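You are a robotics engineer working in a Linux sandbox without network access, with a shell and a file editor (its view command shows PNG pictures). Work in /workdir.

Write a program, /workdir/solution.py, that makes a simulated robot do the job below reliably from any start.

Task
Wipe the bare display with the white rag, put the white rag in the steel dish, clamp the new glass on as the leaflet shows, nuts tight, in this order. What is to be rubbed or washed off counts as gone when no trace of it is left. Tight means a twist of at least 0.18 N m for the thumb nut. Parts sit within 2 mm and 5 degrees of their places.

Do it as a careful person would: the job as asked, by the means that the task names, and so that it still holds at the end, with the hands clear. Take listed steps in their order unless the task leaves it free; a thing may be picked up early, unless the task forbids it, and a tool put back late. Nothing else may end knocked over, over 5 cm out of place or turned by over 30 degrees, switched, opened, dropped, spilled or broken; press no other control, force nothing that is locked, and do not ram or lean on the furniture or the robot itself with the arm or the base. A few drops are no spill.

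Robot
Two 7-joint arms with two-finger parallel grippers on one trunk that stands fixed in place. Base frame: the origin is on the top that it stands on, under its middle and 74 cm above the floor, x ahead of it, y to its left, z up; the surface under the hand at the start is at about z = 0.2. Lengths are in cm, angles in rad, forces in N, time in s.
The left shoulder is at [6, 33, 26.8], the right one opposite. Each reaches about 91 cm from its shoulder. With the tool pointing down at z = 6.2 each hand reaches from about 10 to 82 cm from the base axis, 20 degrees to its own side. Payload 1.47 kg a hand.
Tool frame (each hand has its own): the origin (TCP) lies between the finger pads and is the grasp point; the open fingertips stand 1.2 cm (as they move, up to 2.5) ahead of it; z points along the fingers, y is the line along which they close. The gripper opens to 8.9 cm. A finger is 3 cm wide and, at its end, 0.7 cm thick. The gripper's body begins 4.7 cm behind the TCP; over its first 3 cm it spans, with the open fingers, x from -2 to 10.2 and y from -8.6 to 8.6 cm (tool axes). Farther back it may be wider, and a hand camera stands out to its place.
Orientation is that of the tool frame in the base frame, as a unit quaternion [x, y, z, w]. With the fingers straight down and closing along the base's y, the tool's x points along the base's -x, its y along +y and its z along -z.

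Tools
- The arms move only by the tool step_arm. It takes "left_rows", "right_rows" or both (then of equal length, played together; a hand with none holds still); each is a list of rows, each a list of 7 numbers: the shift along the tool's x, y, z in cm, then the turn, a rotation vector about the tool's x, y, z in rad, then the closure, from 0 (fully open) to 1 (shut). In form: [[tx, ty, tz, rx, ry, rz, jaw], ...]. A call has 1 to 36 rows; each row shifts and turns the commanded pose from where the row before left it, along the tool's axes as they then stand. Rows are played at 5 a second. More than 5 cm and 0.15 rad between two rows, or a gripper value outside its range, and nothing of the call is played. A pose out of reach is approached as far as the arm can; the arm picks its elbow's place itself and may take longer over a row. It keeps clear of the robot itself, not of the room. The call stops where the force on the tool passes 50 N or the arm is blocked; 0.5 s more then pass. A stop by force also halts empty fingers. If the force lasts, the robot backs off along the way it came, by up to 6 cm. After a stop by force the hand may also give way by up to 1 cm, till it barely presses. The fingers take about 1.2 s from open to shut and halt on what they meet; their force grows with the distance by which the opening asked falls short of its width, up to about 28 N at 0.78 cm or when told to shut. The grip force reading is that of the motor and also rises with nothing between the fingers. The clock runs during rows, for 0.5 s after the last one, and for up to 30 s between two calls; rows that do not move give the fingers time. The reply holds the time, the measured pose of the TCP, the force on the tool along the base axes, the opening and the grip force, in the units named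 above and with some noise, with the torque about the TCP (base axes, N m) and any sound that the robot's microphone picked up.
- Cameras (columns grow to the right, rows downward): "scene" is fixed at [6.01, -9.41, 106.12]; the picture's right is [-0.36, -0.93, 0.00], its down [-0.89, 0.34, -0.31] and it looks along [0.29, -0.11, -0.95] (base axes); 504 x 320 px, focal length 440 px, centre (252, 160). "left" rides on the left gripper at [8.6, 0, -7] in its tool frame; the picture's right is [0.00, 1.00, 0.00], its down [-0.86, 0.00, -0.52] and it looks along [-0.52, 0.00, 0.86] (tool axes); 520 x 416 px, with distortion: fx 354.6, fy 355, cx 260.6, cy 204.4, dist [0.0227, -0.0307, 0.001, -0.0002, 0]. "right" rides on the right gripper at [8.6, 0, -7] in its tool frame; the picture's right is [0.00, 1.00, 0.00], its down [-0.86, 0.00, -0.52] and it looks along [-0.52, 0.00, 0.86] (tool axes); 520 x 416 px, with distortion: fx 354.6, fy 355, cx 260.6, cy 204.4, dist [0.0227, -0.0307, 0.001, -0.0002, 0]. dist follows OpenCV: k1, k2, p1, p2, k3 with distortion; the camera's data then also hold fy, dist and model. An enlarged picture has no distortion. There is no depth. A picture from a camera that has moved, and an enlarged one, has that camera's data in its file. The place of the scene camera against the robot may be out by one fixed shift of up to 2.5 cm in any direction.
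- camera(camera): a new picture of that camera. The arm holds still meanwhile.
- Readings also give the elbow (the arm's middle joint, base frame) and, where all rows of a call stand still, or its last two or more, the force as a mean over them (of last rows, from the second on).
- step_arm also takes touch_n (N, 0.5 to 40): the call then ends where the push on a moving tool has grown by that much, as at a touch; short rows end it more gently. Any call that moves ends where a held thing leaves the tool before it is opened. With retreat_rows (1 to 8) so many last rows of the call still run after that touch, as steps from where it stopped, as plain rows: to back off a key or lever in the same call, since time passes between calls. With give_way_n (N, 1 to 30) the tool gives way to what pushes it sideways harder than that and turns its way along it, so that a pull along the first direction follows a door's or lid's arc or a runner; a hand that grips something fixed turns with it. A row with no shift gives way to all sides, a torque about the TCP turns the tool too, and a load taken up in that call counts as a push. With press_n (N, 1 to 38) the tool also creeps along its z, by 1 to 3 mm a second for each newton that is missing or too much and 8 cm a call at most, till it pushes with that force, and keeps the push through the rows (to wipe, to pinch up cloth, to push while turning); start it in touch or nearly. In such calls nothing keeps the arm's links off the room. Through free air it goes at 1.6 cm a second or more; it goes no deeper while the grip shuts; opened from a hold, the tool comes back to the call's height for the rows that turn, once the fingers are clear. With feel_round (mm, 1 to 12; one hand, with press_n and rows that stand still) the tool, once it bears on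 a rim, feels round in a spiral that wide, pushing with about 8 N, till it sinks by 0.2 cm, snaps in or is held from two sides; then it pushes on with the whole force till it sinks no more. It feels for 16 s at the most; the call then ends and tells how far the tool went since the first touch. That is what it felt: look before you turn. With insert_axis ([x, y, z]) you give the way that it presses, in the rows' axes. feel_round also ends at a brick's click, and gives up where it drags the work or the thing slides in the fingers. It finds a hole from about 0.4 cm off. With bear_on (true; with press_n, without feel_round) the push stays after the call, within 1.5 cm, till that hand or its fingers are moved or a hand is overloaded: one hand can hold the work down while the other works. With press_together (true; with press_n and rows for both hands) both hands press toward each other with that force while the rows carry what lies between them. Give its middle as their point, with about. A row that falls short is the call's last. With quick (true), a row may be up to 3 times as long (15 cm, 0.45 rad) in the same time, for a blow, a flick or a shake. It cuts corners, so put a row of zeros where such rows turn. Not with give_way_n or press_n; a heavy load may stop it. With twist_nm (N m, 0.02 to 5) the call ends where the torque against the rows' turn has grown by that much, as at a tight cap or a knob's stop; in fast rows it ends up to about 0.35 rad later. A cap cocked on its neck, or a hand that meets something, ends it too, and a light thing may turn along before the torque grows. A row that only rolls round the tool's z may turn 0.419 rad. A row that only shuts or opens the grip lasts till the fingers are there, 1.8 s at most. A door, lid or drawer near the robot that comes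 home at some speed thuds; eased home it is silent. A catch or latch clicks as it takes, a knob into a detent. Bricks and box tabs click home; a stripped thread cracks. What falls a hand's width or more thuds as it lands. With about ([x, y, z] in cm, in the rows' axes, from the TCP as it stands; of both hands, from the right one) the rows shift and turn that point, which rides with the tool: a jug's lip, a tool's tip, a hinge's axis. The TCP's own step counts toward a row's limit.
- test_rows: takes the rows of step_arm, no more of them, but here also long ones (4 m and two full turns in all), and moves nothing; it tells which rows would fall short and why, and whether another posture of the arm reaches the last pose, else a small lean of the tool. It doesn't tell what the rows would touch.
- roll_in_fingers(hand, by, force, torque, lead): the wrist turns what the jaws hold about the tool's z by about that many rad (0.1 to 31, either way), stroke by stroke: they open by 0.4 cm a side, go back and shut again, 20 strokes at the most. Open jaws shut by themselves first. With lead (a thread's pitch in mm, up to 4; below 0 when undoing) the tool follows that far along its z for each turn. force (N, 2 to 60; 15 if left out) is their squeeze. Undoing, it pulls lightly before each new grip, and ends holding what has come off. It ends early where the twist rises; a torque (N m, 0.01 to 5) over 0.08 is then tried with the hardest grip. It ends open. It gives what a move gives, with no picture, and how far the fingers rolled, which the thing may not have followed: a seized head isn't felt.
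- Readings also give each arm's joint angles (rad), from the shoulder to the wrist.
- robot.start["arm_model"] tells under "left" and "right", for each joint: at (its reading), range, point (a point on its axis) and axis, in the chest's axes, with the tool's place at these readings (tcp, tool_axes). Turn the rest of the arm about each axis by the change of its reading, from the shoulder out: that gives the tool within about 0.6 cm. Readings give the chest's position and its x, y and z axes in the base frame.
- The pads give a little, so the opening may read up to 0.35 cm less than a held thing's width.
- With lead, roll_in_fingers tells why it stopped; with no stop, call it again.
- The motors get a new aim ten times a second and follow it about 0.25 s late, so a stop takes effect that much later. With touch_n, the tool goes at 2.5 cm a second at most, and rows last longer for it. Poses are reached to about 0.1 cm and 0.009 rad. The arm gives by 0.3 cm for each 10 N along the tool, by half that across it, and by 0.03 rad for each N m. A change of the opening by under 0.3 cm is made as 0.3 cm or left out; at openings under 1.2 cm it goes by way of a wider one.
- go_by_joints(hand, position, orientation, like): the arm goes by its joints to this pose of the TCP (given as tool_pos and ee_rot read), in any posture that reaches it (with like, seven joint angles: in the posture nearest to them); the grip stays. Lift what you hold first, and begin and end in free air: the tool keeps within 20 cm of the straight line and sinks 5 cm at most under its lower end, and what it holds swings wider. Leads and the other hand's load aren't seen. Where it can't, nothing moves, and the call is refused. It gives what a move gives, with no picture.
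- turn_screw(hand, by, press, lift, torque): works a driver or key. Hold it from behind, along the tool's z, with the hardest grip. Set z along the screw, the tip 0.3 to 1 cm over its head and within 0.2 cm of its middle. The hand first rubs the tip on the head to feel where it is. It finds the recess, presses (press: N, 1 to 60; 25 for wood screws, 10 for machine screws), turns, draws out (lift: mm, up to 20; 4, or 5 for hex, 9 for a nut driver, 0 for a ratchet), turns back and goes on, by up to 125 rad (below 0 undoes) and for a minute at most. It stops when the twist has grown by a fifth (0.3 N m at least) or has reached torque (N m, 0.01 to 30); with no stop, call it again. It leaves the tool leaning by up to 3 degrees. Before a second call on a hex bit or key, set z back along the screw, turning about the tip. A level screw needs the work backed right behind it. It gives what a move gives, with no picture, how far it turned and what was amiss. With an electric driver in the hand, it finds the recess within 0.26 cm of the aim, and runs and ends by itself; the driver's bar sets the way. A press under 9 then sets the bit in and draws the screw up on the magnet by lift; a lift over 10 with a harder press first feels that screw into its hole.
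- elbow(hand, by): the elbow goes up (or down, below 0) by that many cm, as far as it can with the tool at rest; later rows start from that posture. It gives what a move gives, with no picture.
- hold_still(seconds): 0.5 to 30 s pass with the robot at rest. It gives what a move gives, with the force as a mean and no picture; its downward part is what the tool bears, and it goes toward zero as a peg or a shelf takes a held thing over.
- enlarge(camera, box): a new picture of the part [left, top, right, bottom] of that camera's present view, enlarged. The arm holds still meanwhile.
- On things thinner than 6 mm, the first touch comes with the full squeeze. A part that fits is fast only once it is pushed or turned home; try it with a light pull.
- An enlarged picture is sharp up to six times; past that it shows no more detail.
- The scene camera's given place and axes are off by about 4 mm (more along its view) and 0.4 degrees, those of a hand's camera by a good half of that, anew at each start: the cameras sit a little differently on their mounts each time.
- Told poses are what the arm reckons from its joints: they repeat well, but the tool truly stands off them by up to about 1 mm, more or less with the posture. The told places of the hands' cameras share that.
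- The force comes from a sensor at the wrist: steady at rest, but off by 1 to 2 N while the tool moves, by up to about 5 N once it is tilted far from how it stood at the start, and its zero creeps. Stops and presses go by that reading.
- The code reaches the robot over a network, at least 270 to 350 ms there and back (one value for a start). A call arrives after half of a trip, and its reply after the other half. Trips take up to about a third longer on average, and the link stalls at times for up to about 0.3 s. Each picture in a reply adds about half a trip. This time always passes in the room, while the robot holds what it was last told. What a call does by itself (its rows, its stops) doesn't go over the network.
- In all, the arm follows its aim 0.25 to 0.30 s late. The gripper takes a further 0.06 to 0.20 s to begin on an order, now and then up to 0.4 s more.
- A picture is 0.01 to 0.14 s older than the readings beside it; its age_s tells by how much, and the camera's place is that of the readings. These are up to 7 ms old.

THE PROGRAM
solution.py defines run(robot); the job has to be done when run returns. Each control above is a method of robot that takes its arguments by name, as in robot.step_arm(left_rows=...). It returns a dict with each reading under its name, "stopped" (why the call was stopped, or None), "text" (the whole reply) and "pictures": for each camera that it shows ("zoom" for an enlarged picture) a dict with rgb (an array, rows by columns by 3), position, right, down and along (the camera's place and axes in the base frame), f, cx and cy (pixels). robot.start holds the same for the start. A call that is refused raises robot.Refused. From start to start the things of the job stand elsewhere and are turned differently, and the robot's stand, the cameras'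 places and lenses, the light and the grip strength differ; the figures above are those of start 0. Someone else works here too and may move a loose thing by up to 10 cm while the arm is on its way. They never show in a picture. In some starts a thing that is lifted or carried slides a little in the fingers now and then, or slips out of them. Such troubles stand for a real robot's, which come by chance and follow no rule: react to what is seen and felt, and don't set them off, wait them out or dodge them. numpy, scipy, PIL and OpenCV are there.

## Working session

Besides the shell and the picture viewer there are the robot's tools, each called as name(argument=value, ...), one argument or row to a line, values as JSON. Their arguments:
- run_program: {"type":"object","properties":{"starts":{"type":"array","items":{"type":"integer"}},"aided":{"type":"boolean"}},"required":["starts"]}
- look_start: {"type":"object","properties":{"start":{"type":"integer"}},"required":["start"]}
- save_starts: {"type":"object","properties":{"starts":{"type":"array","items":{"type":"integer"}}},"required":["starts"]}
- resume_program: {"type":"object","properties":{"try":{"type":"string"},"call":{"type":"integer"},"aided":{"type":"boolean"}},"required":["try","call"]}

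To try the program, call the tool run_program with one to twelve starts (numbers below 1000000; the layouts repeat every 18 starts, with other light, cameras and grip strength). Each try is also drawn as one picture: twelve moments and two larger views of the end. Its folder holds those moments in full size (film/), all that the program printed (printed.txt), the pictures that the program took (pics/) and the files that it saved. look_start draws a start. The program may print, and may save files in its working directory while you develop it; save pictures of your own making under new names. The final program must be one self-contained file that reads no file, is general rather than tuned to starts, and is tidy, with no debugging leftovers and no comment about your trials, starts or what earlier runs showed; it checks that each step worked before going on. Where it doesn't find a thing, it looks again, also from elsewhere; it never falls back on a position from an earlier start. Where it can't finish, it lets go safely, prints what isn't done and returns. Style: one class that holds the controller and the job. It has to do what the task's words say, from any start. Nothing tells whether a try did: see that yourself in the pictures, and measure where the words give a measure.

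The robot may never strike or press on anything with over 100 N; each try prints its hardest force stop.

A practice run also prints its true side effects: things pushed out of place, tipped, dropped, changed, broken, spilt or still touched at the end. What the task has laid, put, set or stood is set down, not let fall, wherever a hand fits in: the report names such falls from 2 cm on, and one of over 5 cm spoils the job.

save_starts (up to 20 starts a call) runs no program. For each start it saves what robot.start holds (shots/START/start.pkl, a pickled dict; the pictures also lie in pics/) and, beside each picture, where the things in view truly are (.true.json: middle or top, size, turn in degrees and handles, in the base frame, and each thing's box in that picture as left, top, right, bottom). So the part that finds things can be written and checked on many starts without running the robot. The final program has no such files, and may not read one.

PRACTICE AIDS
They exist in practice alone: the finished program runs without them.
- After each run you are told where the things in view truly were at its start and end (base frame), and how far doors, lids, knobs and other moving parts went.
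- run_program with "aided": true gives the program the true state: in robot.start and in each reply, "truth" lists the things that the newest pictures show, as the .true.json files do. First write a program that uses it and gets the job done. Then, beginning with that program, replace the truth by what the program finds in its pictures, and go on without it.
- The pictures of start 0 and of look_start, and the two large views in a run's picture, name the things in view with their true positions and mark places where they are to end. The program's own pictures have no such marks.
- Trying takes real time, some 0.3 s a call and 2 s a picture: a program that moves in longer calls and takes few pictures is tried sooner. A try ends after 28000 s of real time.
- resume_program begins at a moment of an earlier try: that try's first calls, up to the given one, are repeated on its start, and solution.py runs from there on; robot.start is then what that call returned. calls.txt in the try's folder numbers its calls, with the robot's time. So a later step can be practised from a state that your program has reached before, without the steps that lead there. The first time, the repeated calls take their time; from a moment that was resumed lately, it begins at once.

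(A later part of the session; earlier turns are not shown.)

View /workdir/dev/m.png

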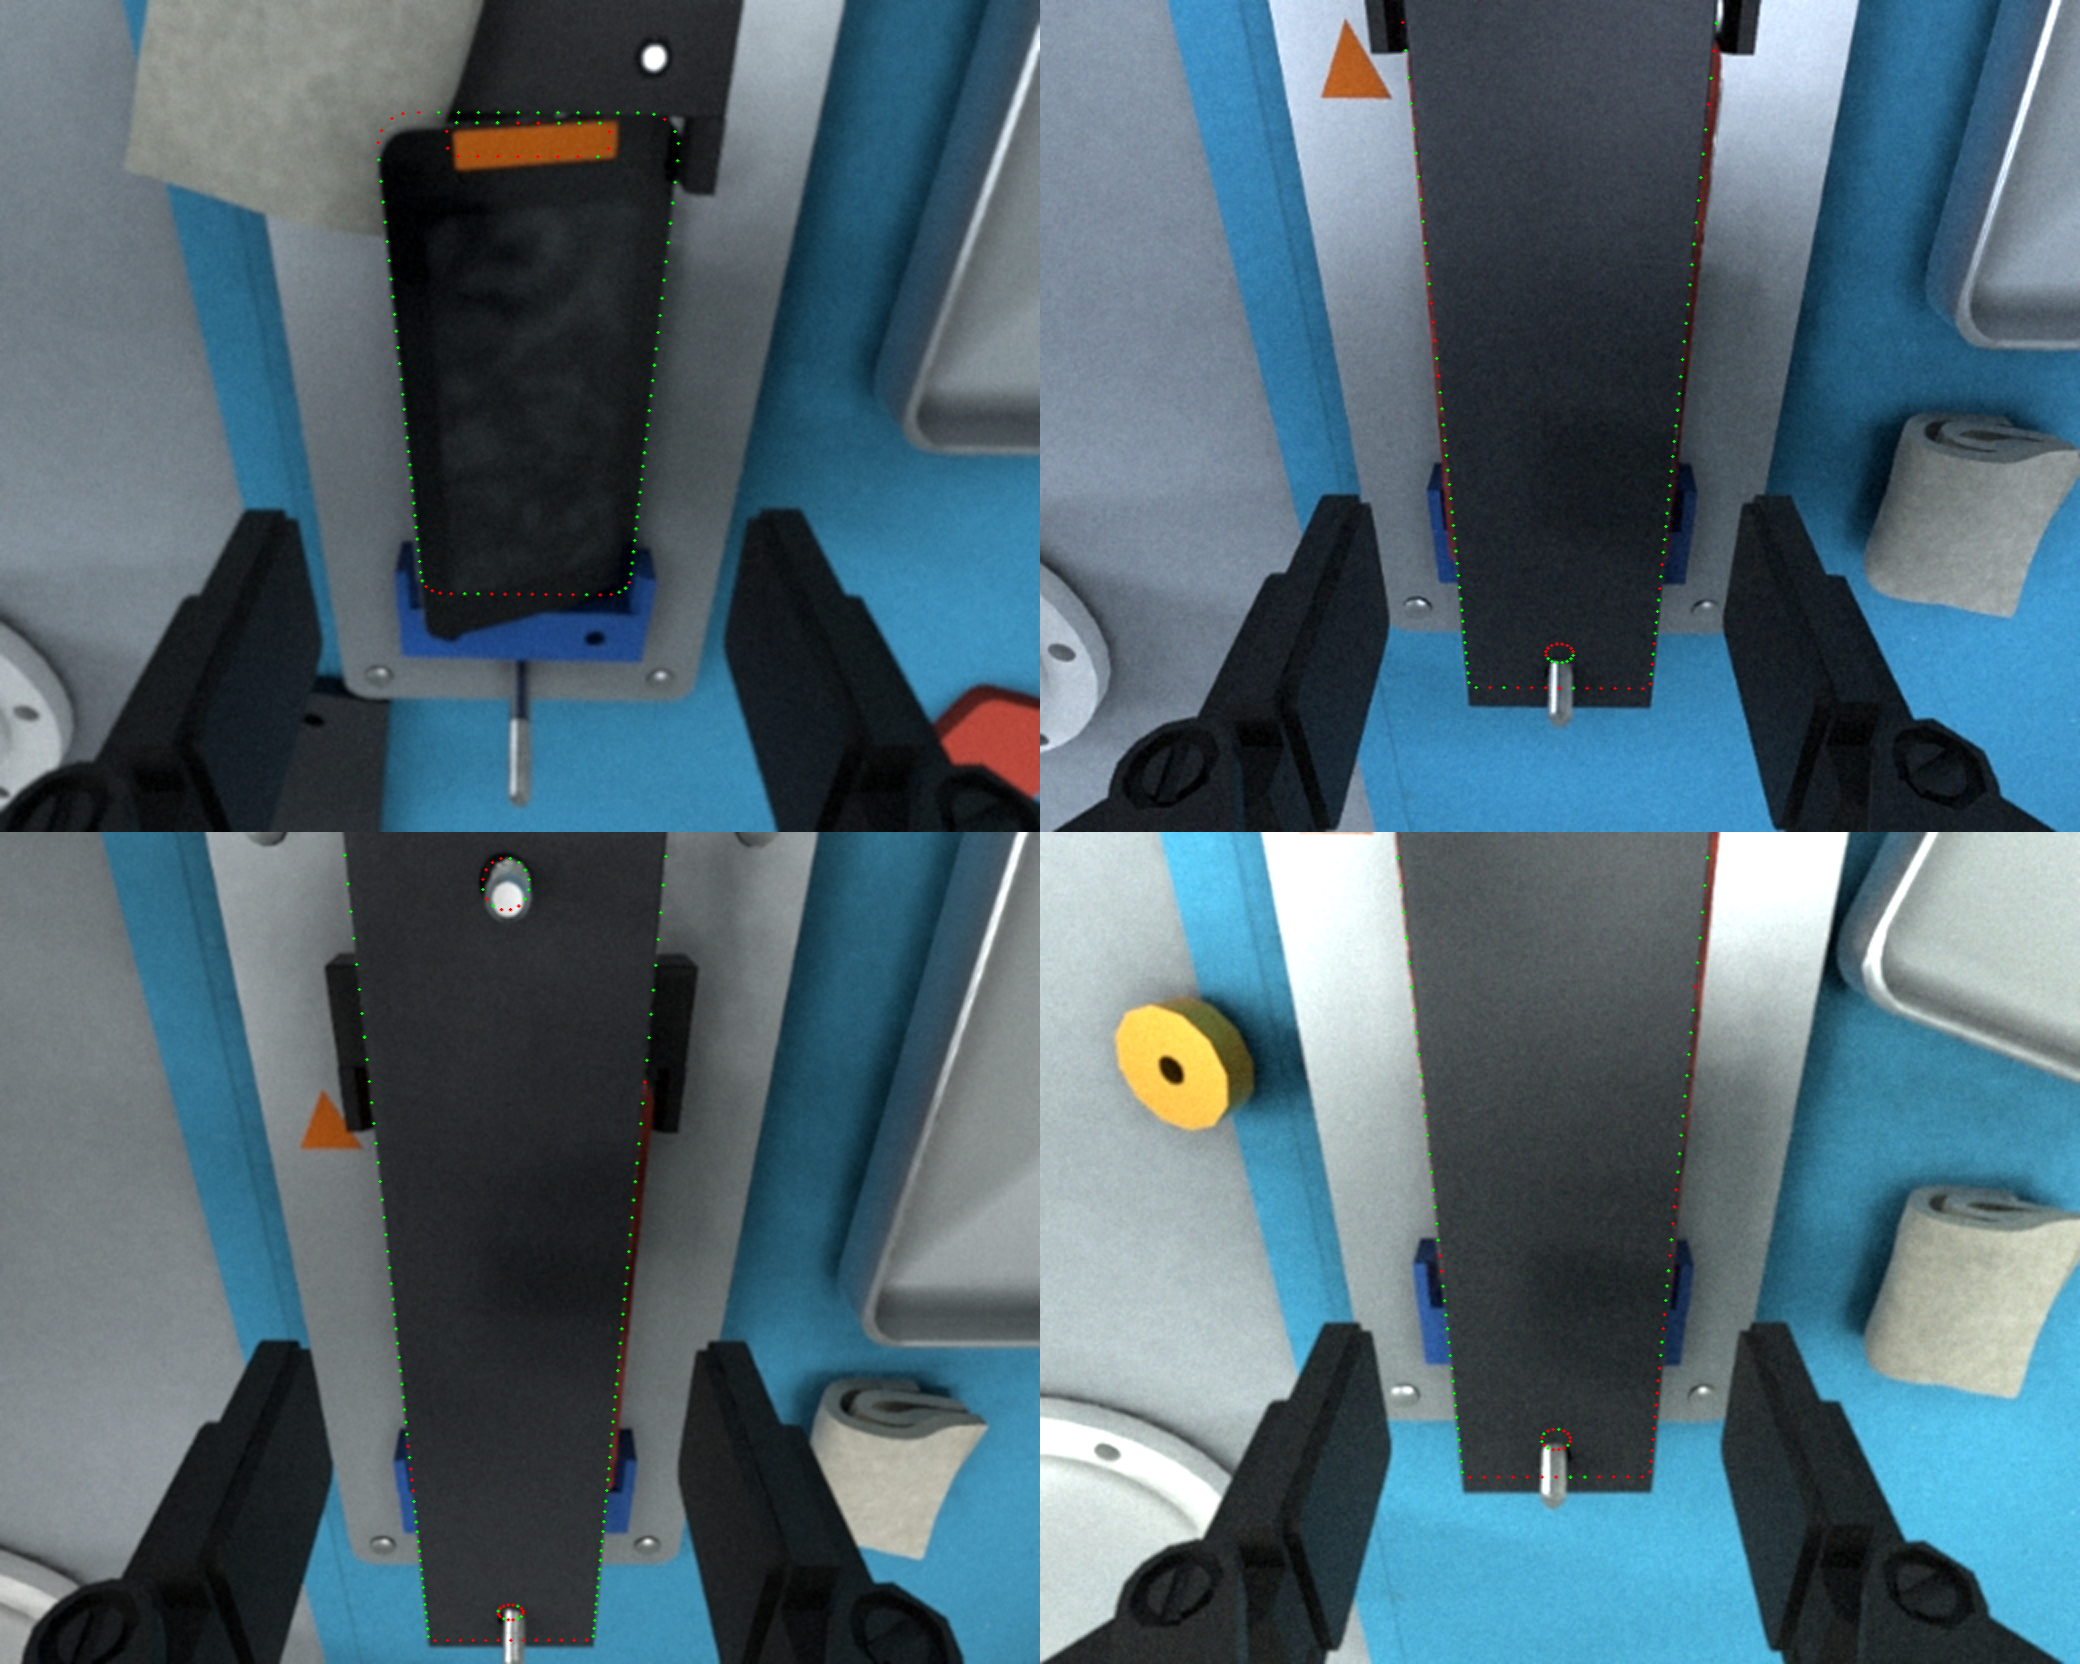

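```bash
cd /workdir; grep -h "roll " runs/*/log.txt | sed 's/.*roll //' | grep -v None | sed 's/^[a-z]* [0-9.]* [-0-9.]* [0-9A-Za-z]* //; s/(.*//' | sort | uniq -c | sort -rn | head -20; grep -l "about" runs/*/printed.txt; grep -B3 -A6 "roll.*about" runs/*/log.txt | grep "roll\|==" | cut -c1-220 | head -40; tail -32 runs/042_start555/calls.txt | awk '{printf "%s:%s:%s ", $1,$2,$4}'
```

```text
    171 the twist at the wrist rose to the torque asked for 
      2 it turns too hard, or the strokes slip, at about 0.26 N m 
      2 it turns too hard, or the strokes slip, at about 0.25 N m 
      1 it turns too hard, or the strokes slip, at about 0.22 N m 
      1 it turns too hard, or the strokes slip, at about 0.21 N m 
runs/003_start0/printed.txt
runs/005_start0/printed.txt
runs/015_start4/printed.txt
runs/022_start119/printed.txt
runs/023_start115/printed.txt
runs/024_start159/printed.txt
runs/027_start408/printed.txt
runs/027_start411/printed.txt
runs/042_start555/printed.txt
runs/022_start119/log.txt-[ 871.9| 1947]    roll right 31.0 15.708 6 None (28.06 -10.41 6.93 -1.1° t0.7)
runs/022_start119/log.txt-[ 926.4| 2026]    roll right 23.561667764616274 6.754 6 the twist at the wrist rose to the torque asked for (28.01 -10.36 6.81 -179.5° t0.6)
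runs/022_start119/log.txt-[ 927.7| 2028] == secure_nut nut
runs/022_start119/log.txt:[ 964.6| 2085]    roll right 31.0 4.294 4 it turns too hard, or the strokes slip, at about 0.22 N m (27.98 -29.62 6.96 12.7° t0.2)
runs/022_start119/log.txt-[ 987.9| 2117]    roll right 31.0 0.489 2 the twist at the wrist rose to the torque asked for (27.98 -29.64 7.13 60.3° t0.1)
runs/022_start119/log.txt-[ 989.2| 2120] == secure_nut nut
runs/022_start119/log.txt-[1009.7| 2147]    roll right 31.0 0.017 2 the twist at the wrist rose to the torque asked for (27.96 -10.57 6.98 88.9° t0.0)
runs/024_start159/log.txt-[ 854.9| 1787]    roll right 31.0 15.708 6 None (27.92 -10.43 7.17 -1.8° t1.2)
runs/024_start159/log.txt-[ 902.5| 1866]    roll right 23.561667764616274 6.807 5 the twist at the wrist rose to the torque asked for (27.96 -10.42 7.12 174.3° t0.7)
runs/024_start159/log.txt-[ 903.9| 1868] == secure_nut nut #16
runs/024_start159/log.txt:[ 940.8| 1935]    roll right 31.0 2.513 4 it turns too hard, or the strokes slip, at about 0.26 N m (27.96 -29.55 7.02 85.2° t0.4)
runs/024_start159/log.txt-[ 961.8| 1969]    roll right 31.0 0.017 2 the twist at the wrist rose to the torque asked for (27.96 -29.68 7.11 82.7° t0.0)
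runs/024_start159/log.txt-[ 963.1| 1973] == secure_nut nut #17
runs/024_start159/log.txt-[ 982.8| 2005]    roll right 31.0 0.017 2 the twist at the wrist rose to the torque asked for (27.99 -10.49 7.00 84.0° t0.1)
runs/027_start408/log.txt-[ 812.4| 1770]    roll right 31.0 15.533 6 None (27.93 -5.38 6.93 18.5° t0.6)
runs/027_start408/log.txt-[ 859.5| 1849]    roll right 23.911667764616276 6.981 5 the twist at the wrist rose to the torque asked for (28.02 -5.33 6.84 -177.1° t1.2)
runs/027_start408/log.txt-[ 860.8| 1851] == secure_nut nut #16
runs/027_start408/log.txt:[ 896.7| 1920]    roll right 31.0 2.356 4 it turns too hard, or the strokes slip, at about 0.21 N m (28.05 -24.57 6.98 95.4° t0.2)
runs/027_start408/log.txt-[ 920.9| 1962]    roll right 31.0 1.449 3 the twist at the wrist rose to the torque asked for (28.08 -24.60 7.07 0.3° t0.2)
runs/027_start408/log.txt-[ 922.2| 1965] == secure_nut nut #17
runs/027_start408/log.txt-[ 953.7| 2010]    roll right 31.0 1.082 3 the twist at the wrist rose to the torque asked for (27.88 -5.35 6.83 -178.7° t0.1)
runs/027_start411/log.txt-[1202.6| 2424]    roll right 31.0 15.708 6 None (28.01 -10.40 6.92 -1.1° t0.5)
runs/027_start411/log.txt-[1249.3| 2500]    roll right 23.561667764616274 6.981 5 the twist at the wrist rose to the torque asked for (28.11 -10.40 6.79 177.1° t0.6)
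runs/027_start411/log.txt-[1250.7| 2502] == secure_nut nut #16
runs/027_start411/log.txt:[1286.6| 2572]    roll right 31.0 2.513 4 it turns too hard, or the strokes slip, at about 0.25 N m (27.99 -29.62 6.94 85.9° t0.1)
runs/027_start411/log.txt-[1307.7| 2607]    roll right 31.0 0.017 2 the twist at the wrist rose to the torque asked for (28.03 -29.56 7.06 81.8° t0.2)
runs/027_start411/log.txt-[1309.1| 2611] == secure_nut nut #17
runs/027_start411/log.txt-[1328.3| 2641]    roll right 31.0 0.017 2 the twist at the wrist rose to the torque asked for (28.03 -10.36 6.87 86.2° t0.1)
runs/038_start472/log.txt-[ 827.4| 1086]    roll right 31.0 15.708 6 None (27.97 -15.39 7.01 -10.8° t0.4)
runs/038_start472/log.txt-[ 872.3| 1160]    roll right 23.387667764616282 6.336 5 the twist at the wrist rose to the torque asked for (28.02 -15.40 6.84 144.4° t0.1)
runs/038_start472/log.txt-[ 873.5| 1162] == secure_nut nut #16
runs/038_start472/log.txt:[ 905.5| 1214]    roll right 31.0 2.67 4 it turns too hard, or the strokes slip, at about 0.25 N m (27.99 -34.57 7.17 105.5° t0.3)
runs/038_start472/log.txt-[ 941.9| 1273]    roll right 31.0 2.618 4 the twist at the wrist rose to the torque asked for (28.01 -34.64 7.12 118.8° t0.1)
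runs/038_start472/log.txt-[ 943.1| 1276] == secure_nut nut #17
runs/038_start472/log.txt-[ 965.5| 1307]    roll right 31.0 0.646 2 the twist at the wrist rose to the torque asked for (28.01 -15.47 7.07 98.5° t0.2)
runs/038_start475/log.txt-[ 987.6| 1265]    roll right 31.0 15.533 6 None (28.04 -5.42 7.13 19.0° t0.4)
runs/038_start475/log.txt-[1034.2| 1339]    roll right 23.911667764616276 7.138 5 the twist at the wrist rose to the torque asked for (28.07 -5.40 7.08 -167.1° t0.1)
runs/038_start475/log.txt-[1035.5| 1340] == secure_nut nut #16
runs/038_start475/log.txt:[1071.6| 1401]    roll right 31.0 3.211 4 it turns too hard, or the strokes slip, at about 0.26 N m (28.00 -24.60 7.08 74.7° t0.3)
runs/038_start475/log.txt-[1092.9| 1432]    roll right 31.0 0.175 2 the twist at the wrist rose to the torque asked for (27.98 -24.65 7.11 74.7° t0.1)
307:659.6:roll_in_fingers 308:720.0:roll_in_fingers 309:721.3:step_arm 310:722.3:step_arm 311:724.1:go_by_joints 312:725.9:go_by_joints 313:728.3:step_arm 314:791.8:roll_in_fingers 315:853.2:roll_in_fingers 316:899.0:roll_in_fingers 317:900.3:step_arm 318:901.9:step_arm 319:903.6:go_by_joints 320:906.5:step_arm 321:936.3:roll_in_fingers 322:938.0:step_arm 323:939.2:step_arm 324:940.5:step_arm 325:941.9:go_by_joints 326:944.8:step_arm 327:957.6:roll_in_fingers 328:958.9:step_arm 329:959.2:camera 330:961.1:step_arm 331:962.9:go_by_joints 332:965.8:step_arm 333:977.9:roll_in_fingers 334:979.2:step_arm 335:979.5:camera 336:981.8:go_by_joints 337:983.8:go_by_joints 338:985.3:go_by_joints 
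```

```bash
cd /workdir; cp -r src dev/src_v6; wc -l src/*.py; cat dev/build.sh; cat dev/g2.py
```

```text
   48 src/a_head.py
   93 src/b_geom.py
  101 src/b_parts.py
  380 src/b_sight.py
  313 src/c_motion.py
  212 src/d_vision.py
  203 src/e_plan.py
  177 src/f_handle.py
  192 src/g_job.py
 1719 total
# build.sh [final | dev ["steps to skip"] ["{drops}"] | resume STATEFILE ["skip"] ["{drops}"]]
cd /workdir; cat src/*.py > dev/job.py
base() { cat dev/job.py; echo; echo "import sys,pickle,time,os; J=Record()"; sed -e '1,3d' -e 's/a,b,c=J.sightings,J.held_pose,J.fit/G=globals(); a,b,c=G["sightings"],G["held_pose"],G["fit"]/' -e 's/J.sightings,J.held_pose,J.fit=sightings,held_pose,fit/G.update(sightings=sightings,held_pose=held_pose,fit=fit)/' dev/harness.py; }
case "$1" in
 final) cp dev/job.py solution.py;;
 dev) { base; echo "def run(robot):"; echo "    j=make(robot); j.skip=\"$2\".split(); j.drops=dict($3)"; echo "    j.run()"; } > solution.py;;
 resume) { base; python3 dev/resume.py "$2" "$3" "$4"; } > solution.py;;
esac
python3 -c "import ast;ast.parse(open('/workdir/solution.py').read())"
from off import *
K={'guide':GUIDE,'display':DISPLAY,'glass':GLASS,'pad':PAD,'plate':PLATE,'washer':WASHER,'nut':NUT}
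def cases(name):
    j=offjob(); kind=K[name]; out=[]
    for f in sorted(glob.glob(f'/workdir/runs/*/v*_{name}_sits_at.pkl')):
        v=load(f)
        if not hasattr(v,'now') or v.jig is None: continue
        v=dload(j,f); x=(inverse(v.jig)@v.tool)[0,3]
        along={'guide':-GUIDE_ALONG}.get(name,np.sign(x)*9.6 if not kind.period else 0)
        goal=v.jig@level(along,0,kind.seat,np.pi*(name=='display'))
        c=[t for t in v.now if t['name']==NAMES[kind.name] and 'foot_top_z' in t]
        if not c: continue
        t=min(c,key=lambda t:np.hypot(*(np.array(t['centre'][:2])-goal[:2,3])))
        if name=='nut' and t['foot_top_z'][0]<4.45: goal=at_height(goal,4.2)
        bad=(t.get('tilt',0)%180>=2) or np.hypot(*(np.array(t['centre'][:2])-goal[:2,3]))>0.3 or abs(t['foot_top_z'][0]-goal[2,3])>0.25
        out.append((v,goal,bad,f.split('/')[-2]+'/'+f.split('/')[-1][:4],'%s %s t%s'%(t['centre'][:2],t['foot_top_z'],t.get('tilt'))))
    return out
def verdict(kind,goal,seen,least=0.5):
    off=inverse(goal)@seen.pose
    return seen.support>=least and np.hypot(*off[:2, 3]) < 0.25 and abs(off[2, 3]) < 0.35 and tilt_of(off) * kind.size[0] < 0.45
SP=(0.3,0.3,0.2,0.03,0.03,0.03)
def rival(view,kind,goal):
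    half=kind.size[0]/2; rise=min(kind.entry-kind.seat,1.0)
    res=[]
    for end in (1,-1):
        up=frame((0,0,rise/2),(0,-end*rise/2/half,0))
        moves=[level(end*x,y,0,t)@up for x in np.arange(0,1.21,0.1) for y in np.arange(-0.4,0.41,0.1) for t in (-0.04,-0.02,0,0.02,0.04)]
        res.append(fit([view],kind,best_of([view],kind,goal,moves,0.05),(0.2,0.2,0.05,0.02,0.01,0.03)))
    return max(res,key=lambda s:s.support)
if __name__=='__main__':
  for name in sys.argv[1:]:
    kind=K[name]; C=cases(name); D=[]
    if name=='glass':
        import g1; j=g1.setup('042_start557',(21,23,26,28),(28,-25)); C.append((g1.pload(j,'042_start557',167,None,6.7),j.jig['right']@level(0,0,GLASS.seat),True,'557',''))
    for v,goal,bad,f,t in C:
        a=fit([v],kind,goal,SP); b=rival(v,kind,goal)
        if bad or b.support>a.support-0.02 and not verdict(kind,goal,b) or not verdict(kind,goal,a): print(name,f,'BAD' if bad else 'ok ',t,'| %.2f'%a.support,int(verdict(kind,goal,a)),P(inverse(goal)@a.pose),'| %.2f'%b.support,int(verdict(kind,goal,b)),P(inverse(goal)@b.pose))
        if not bad: D.append((a.support,b.support-a.support))
    print(name,len(C),np.percentile(D,[0,2,10,50,90,100],axis=0).T)
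```

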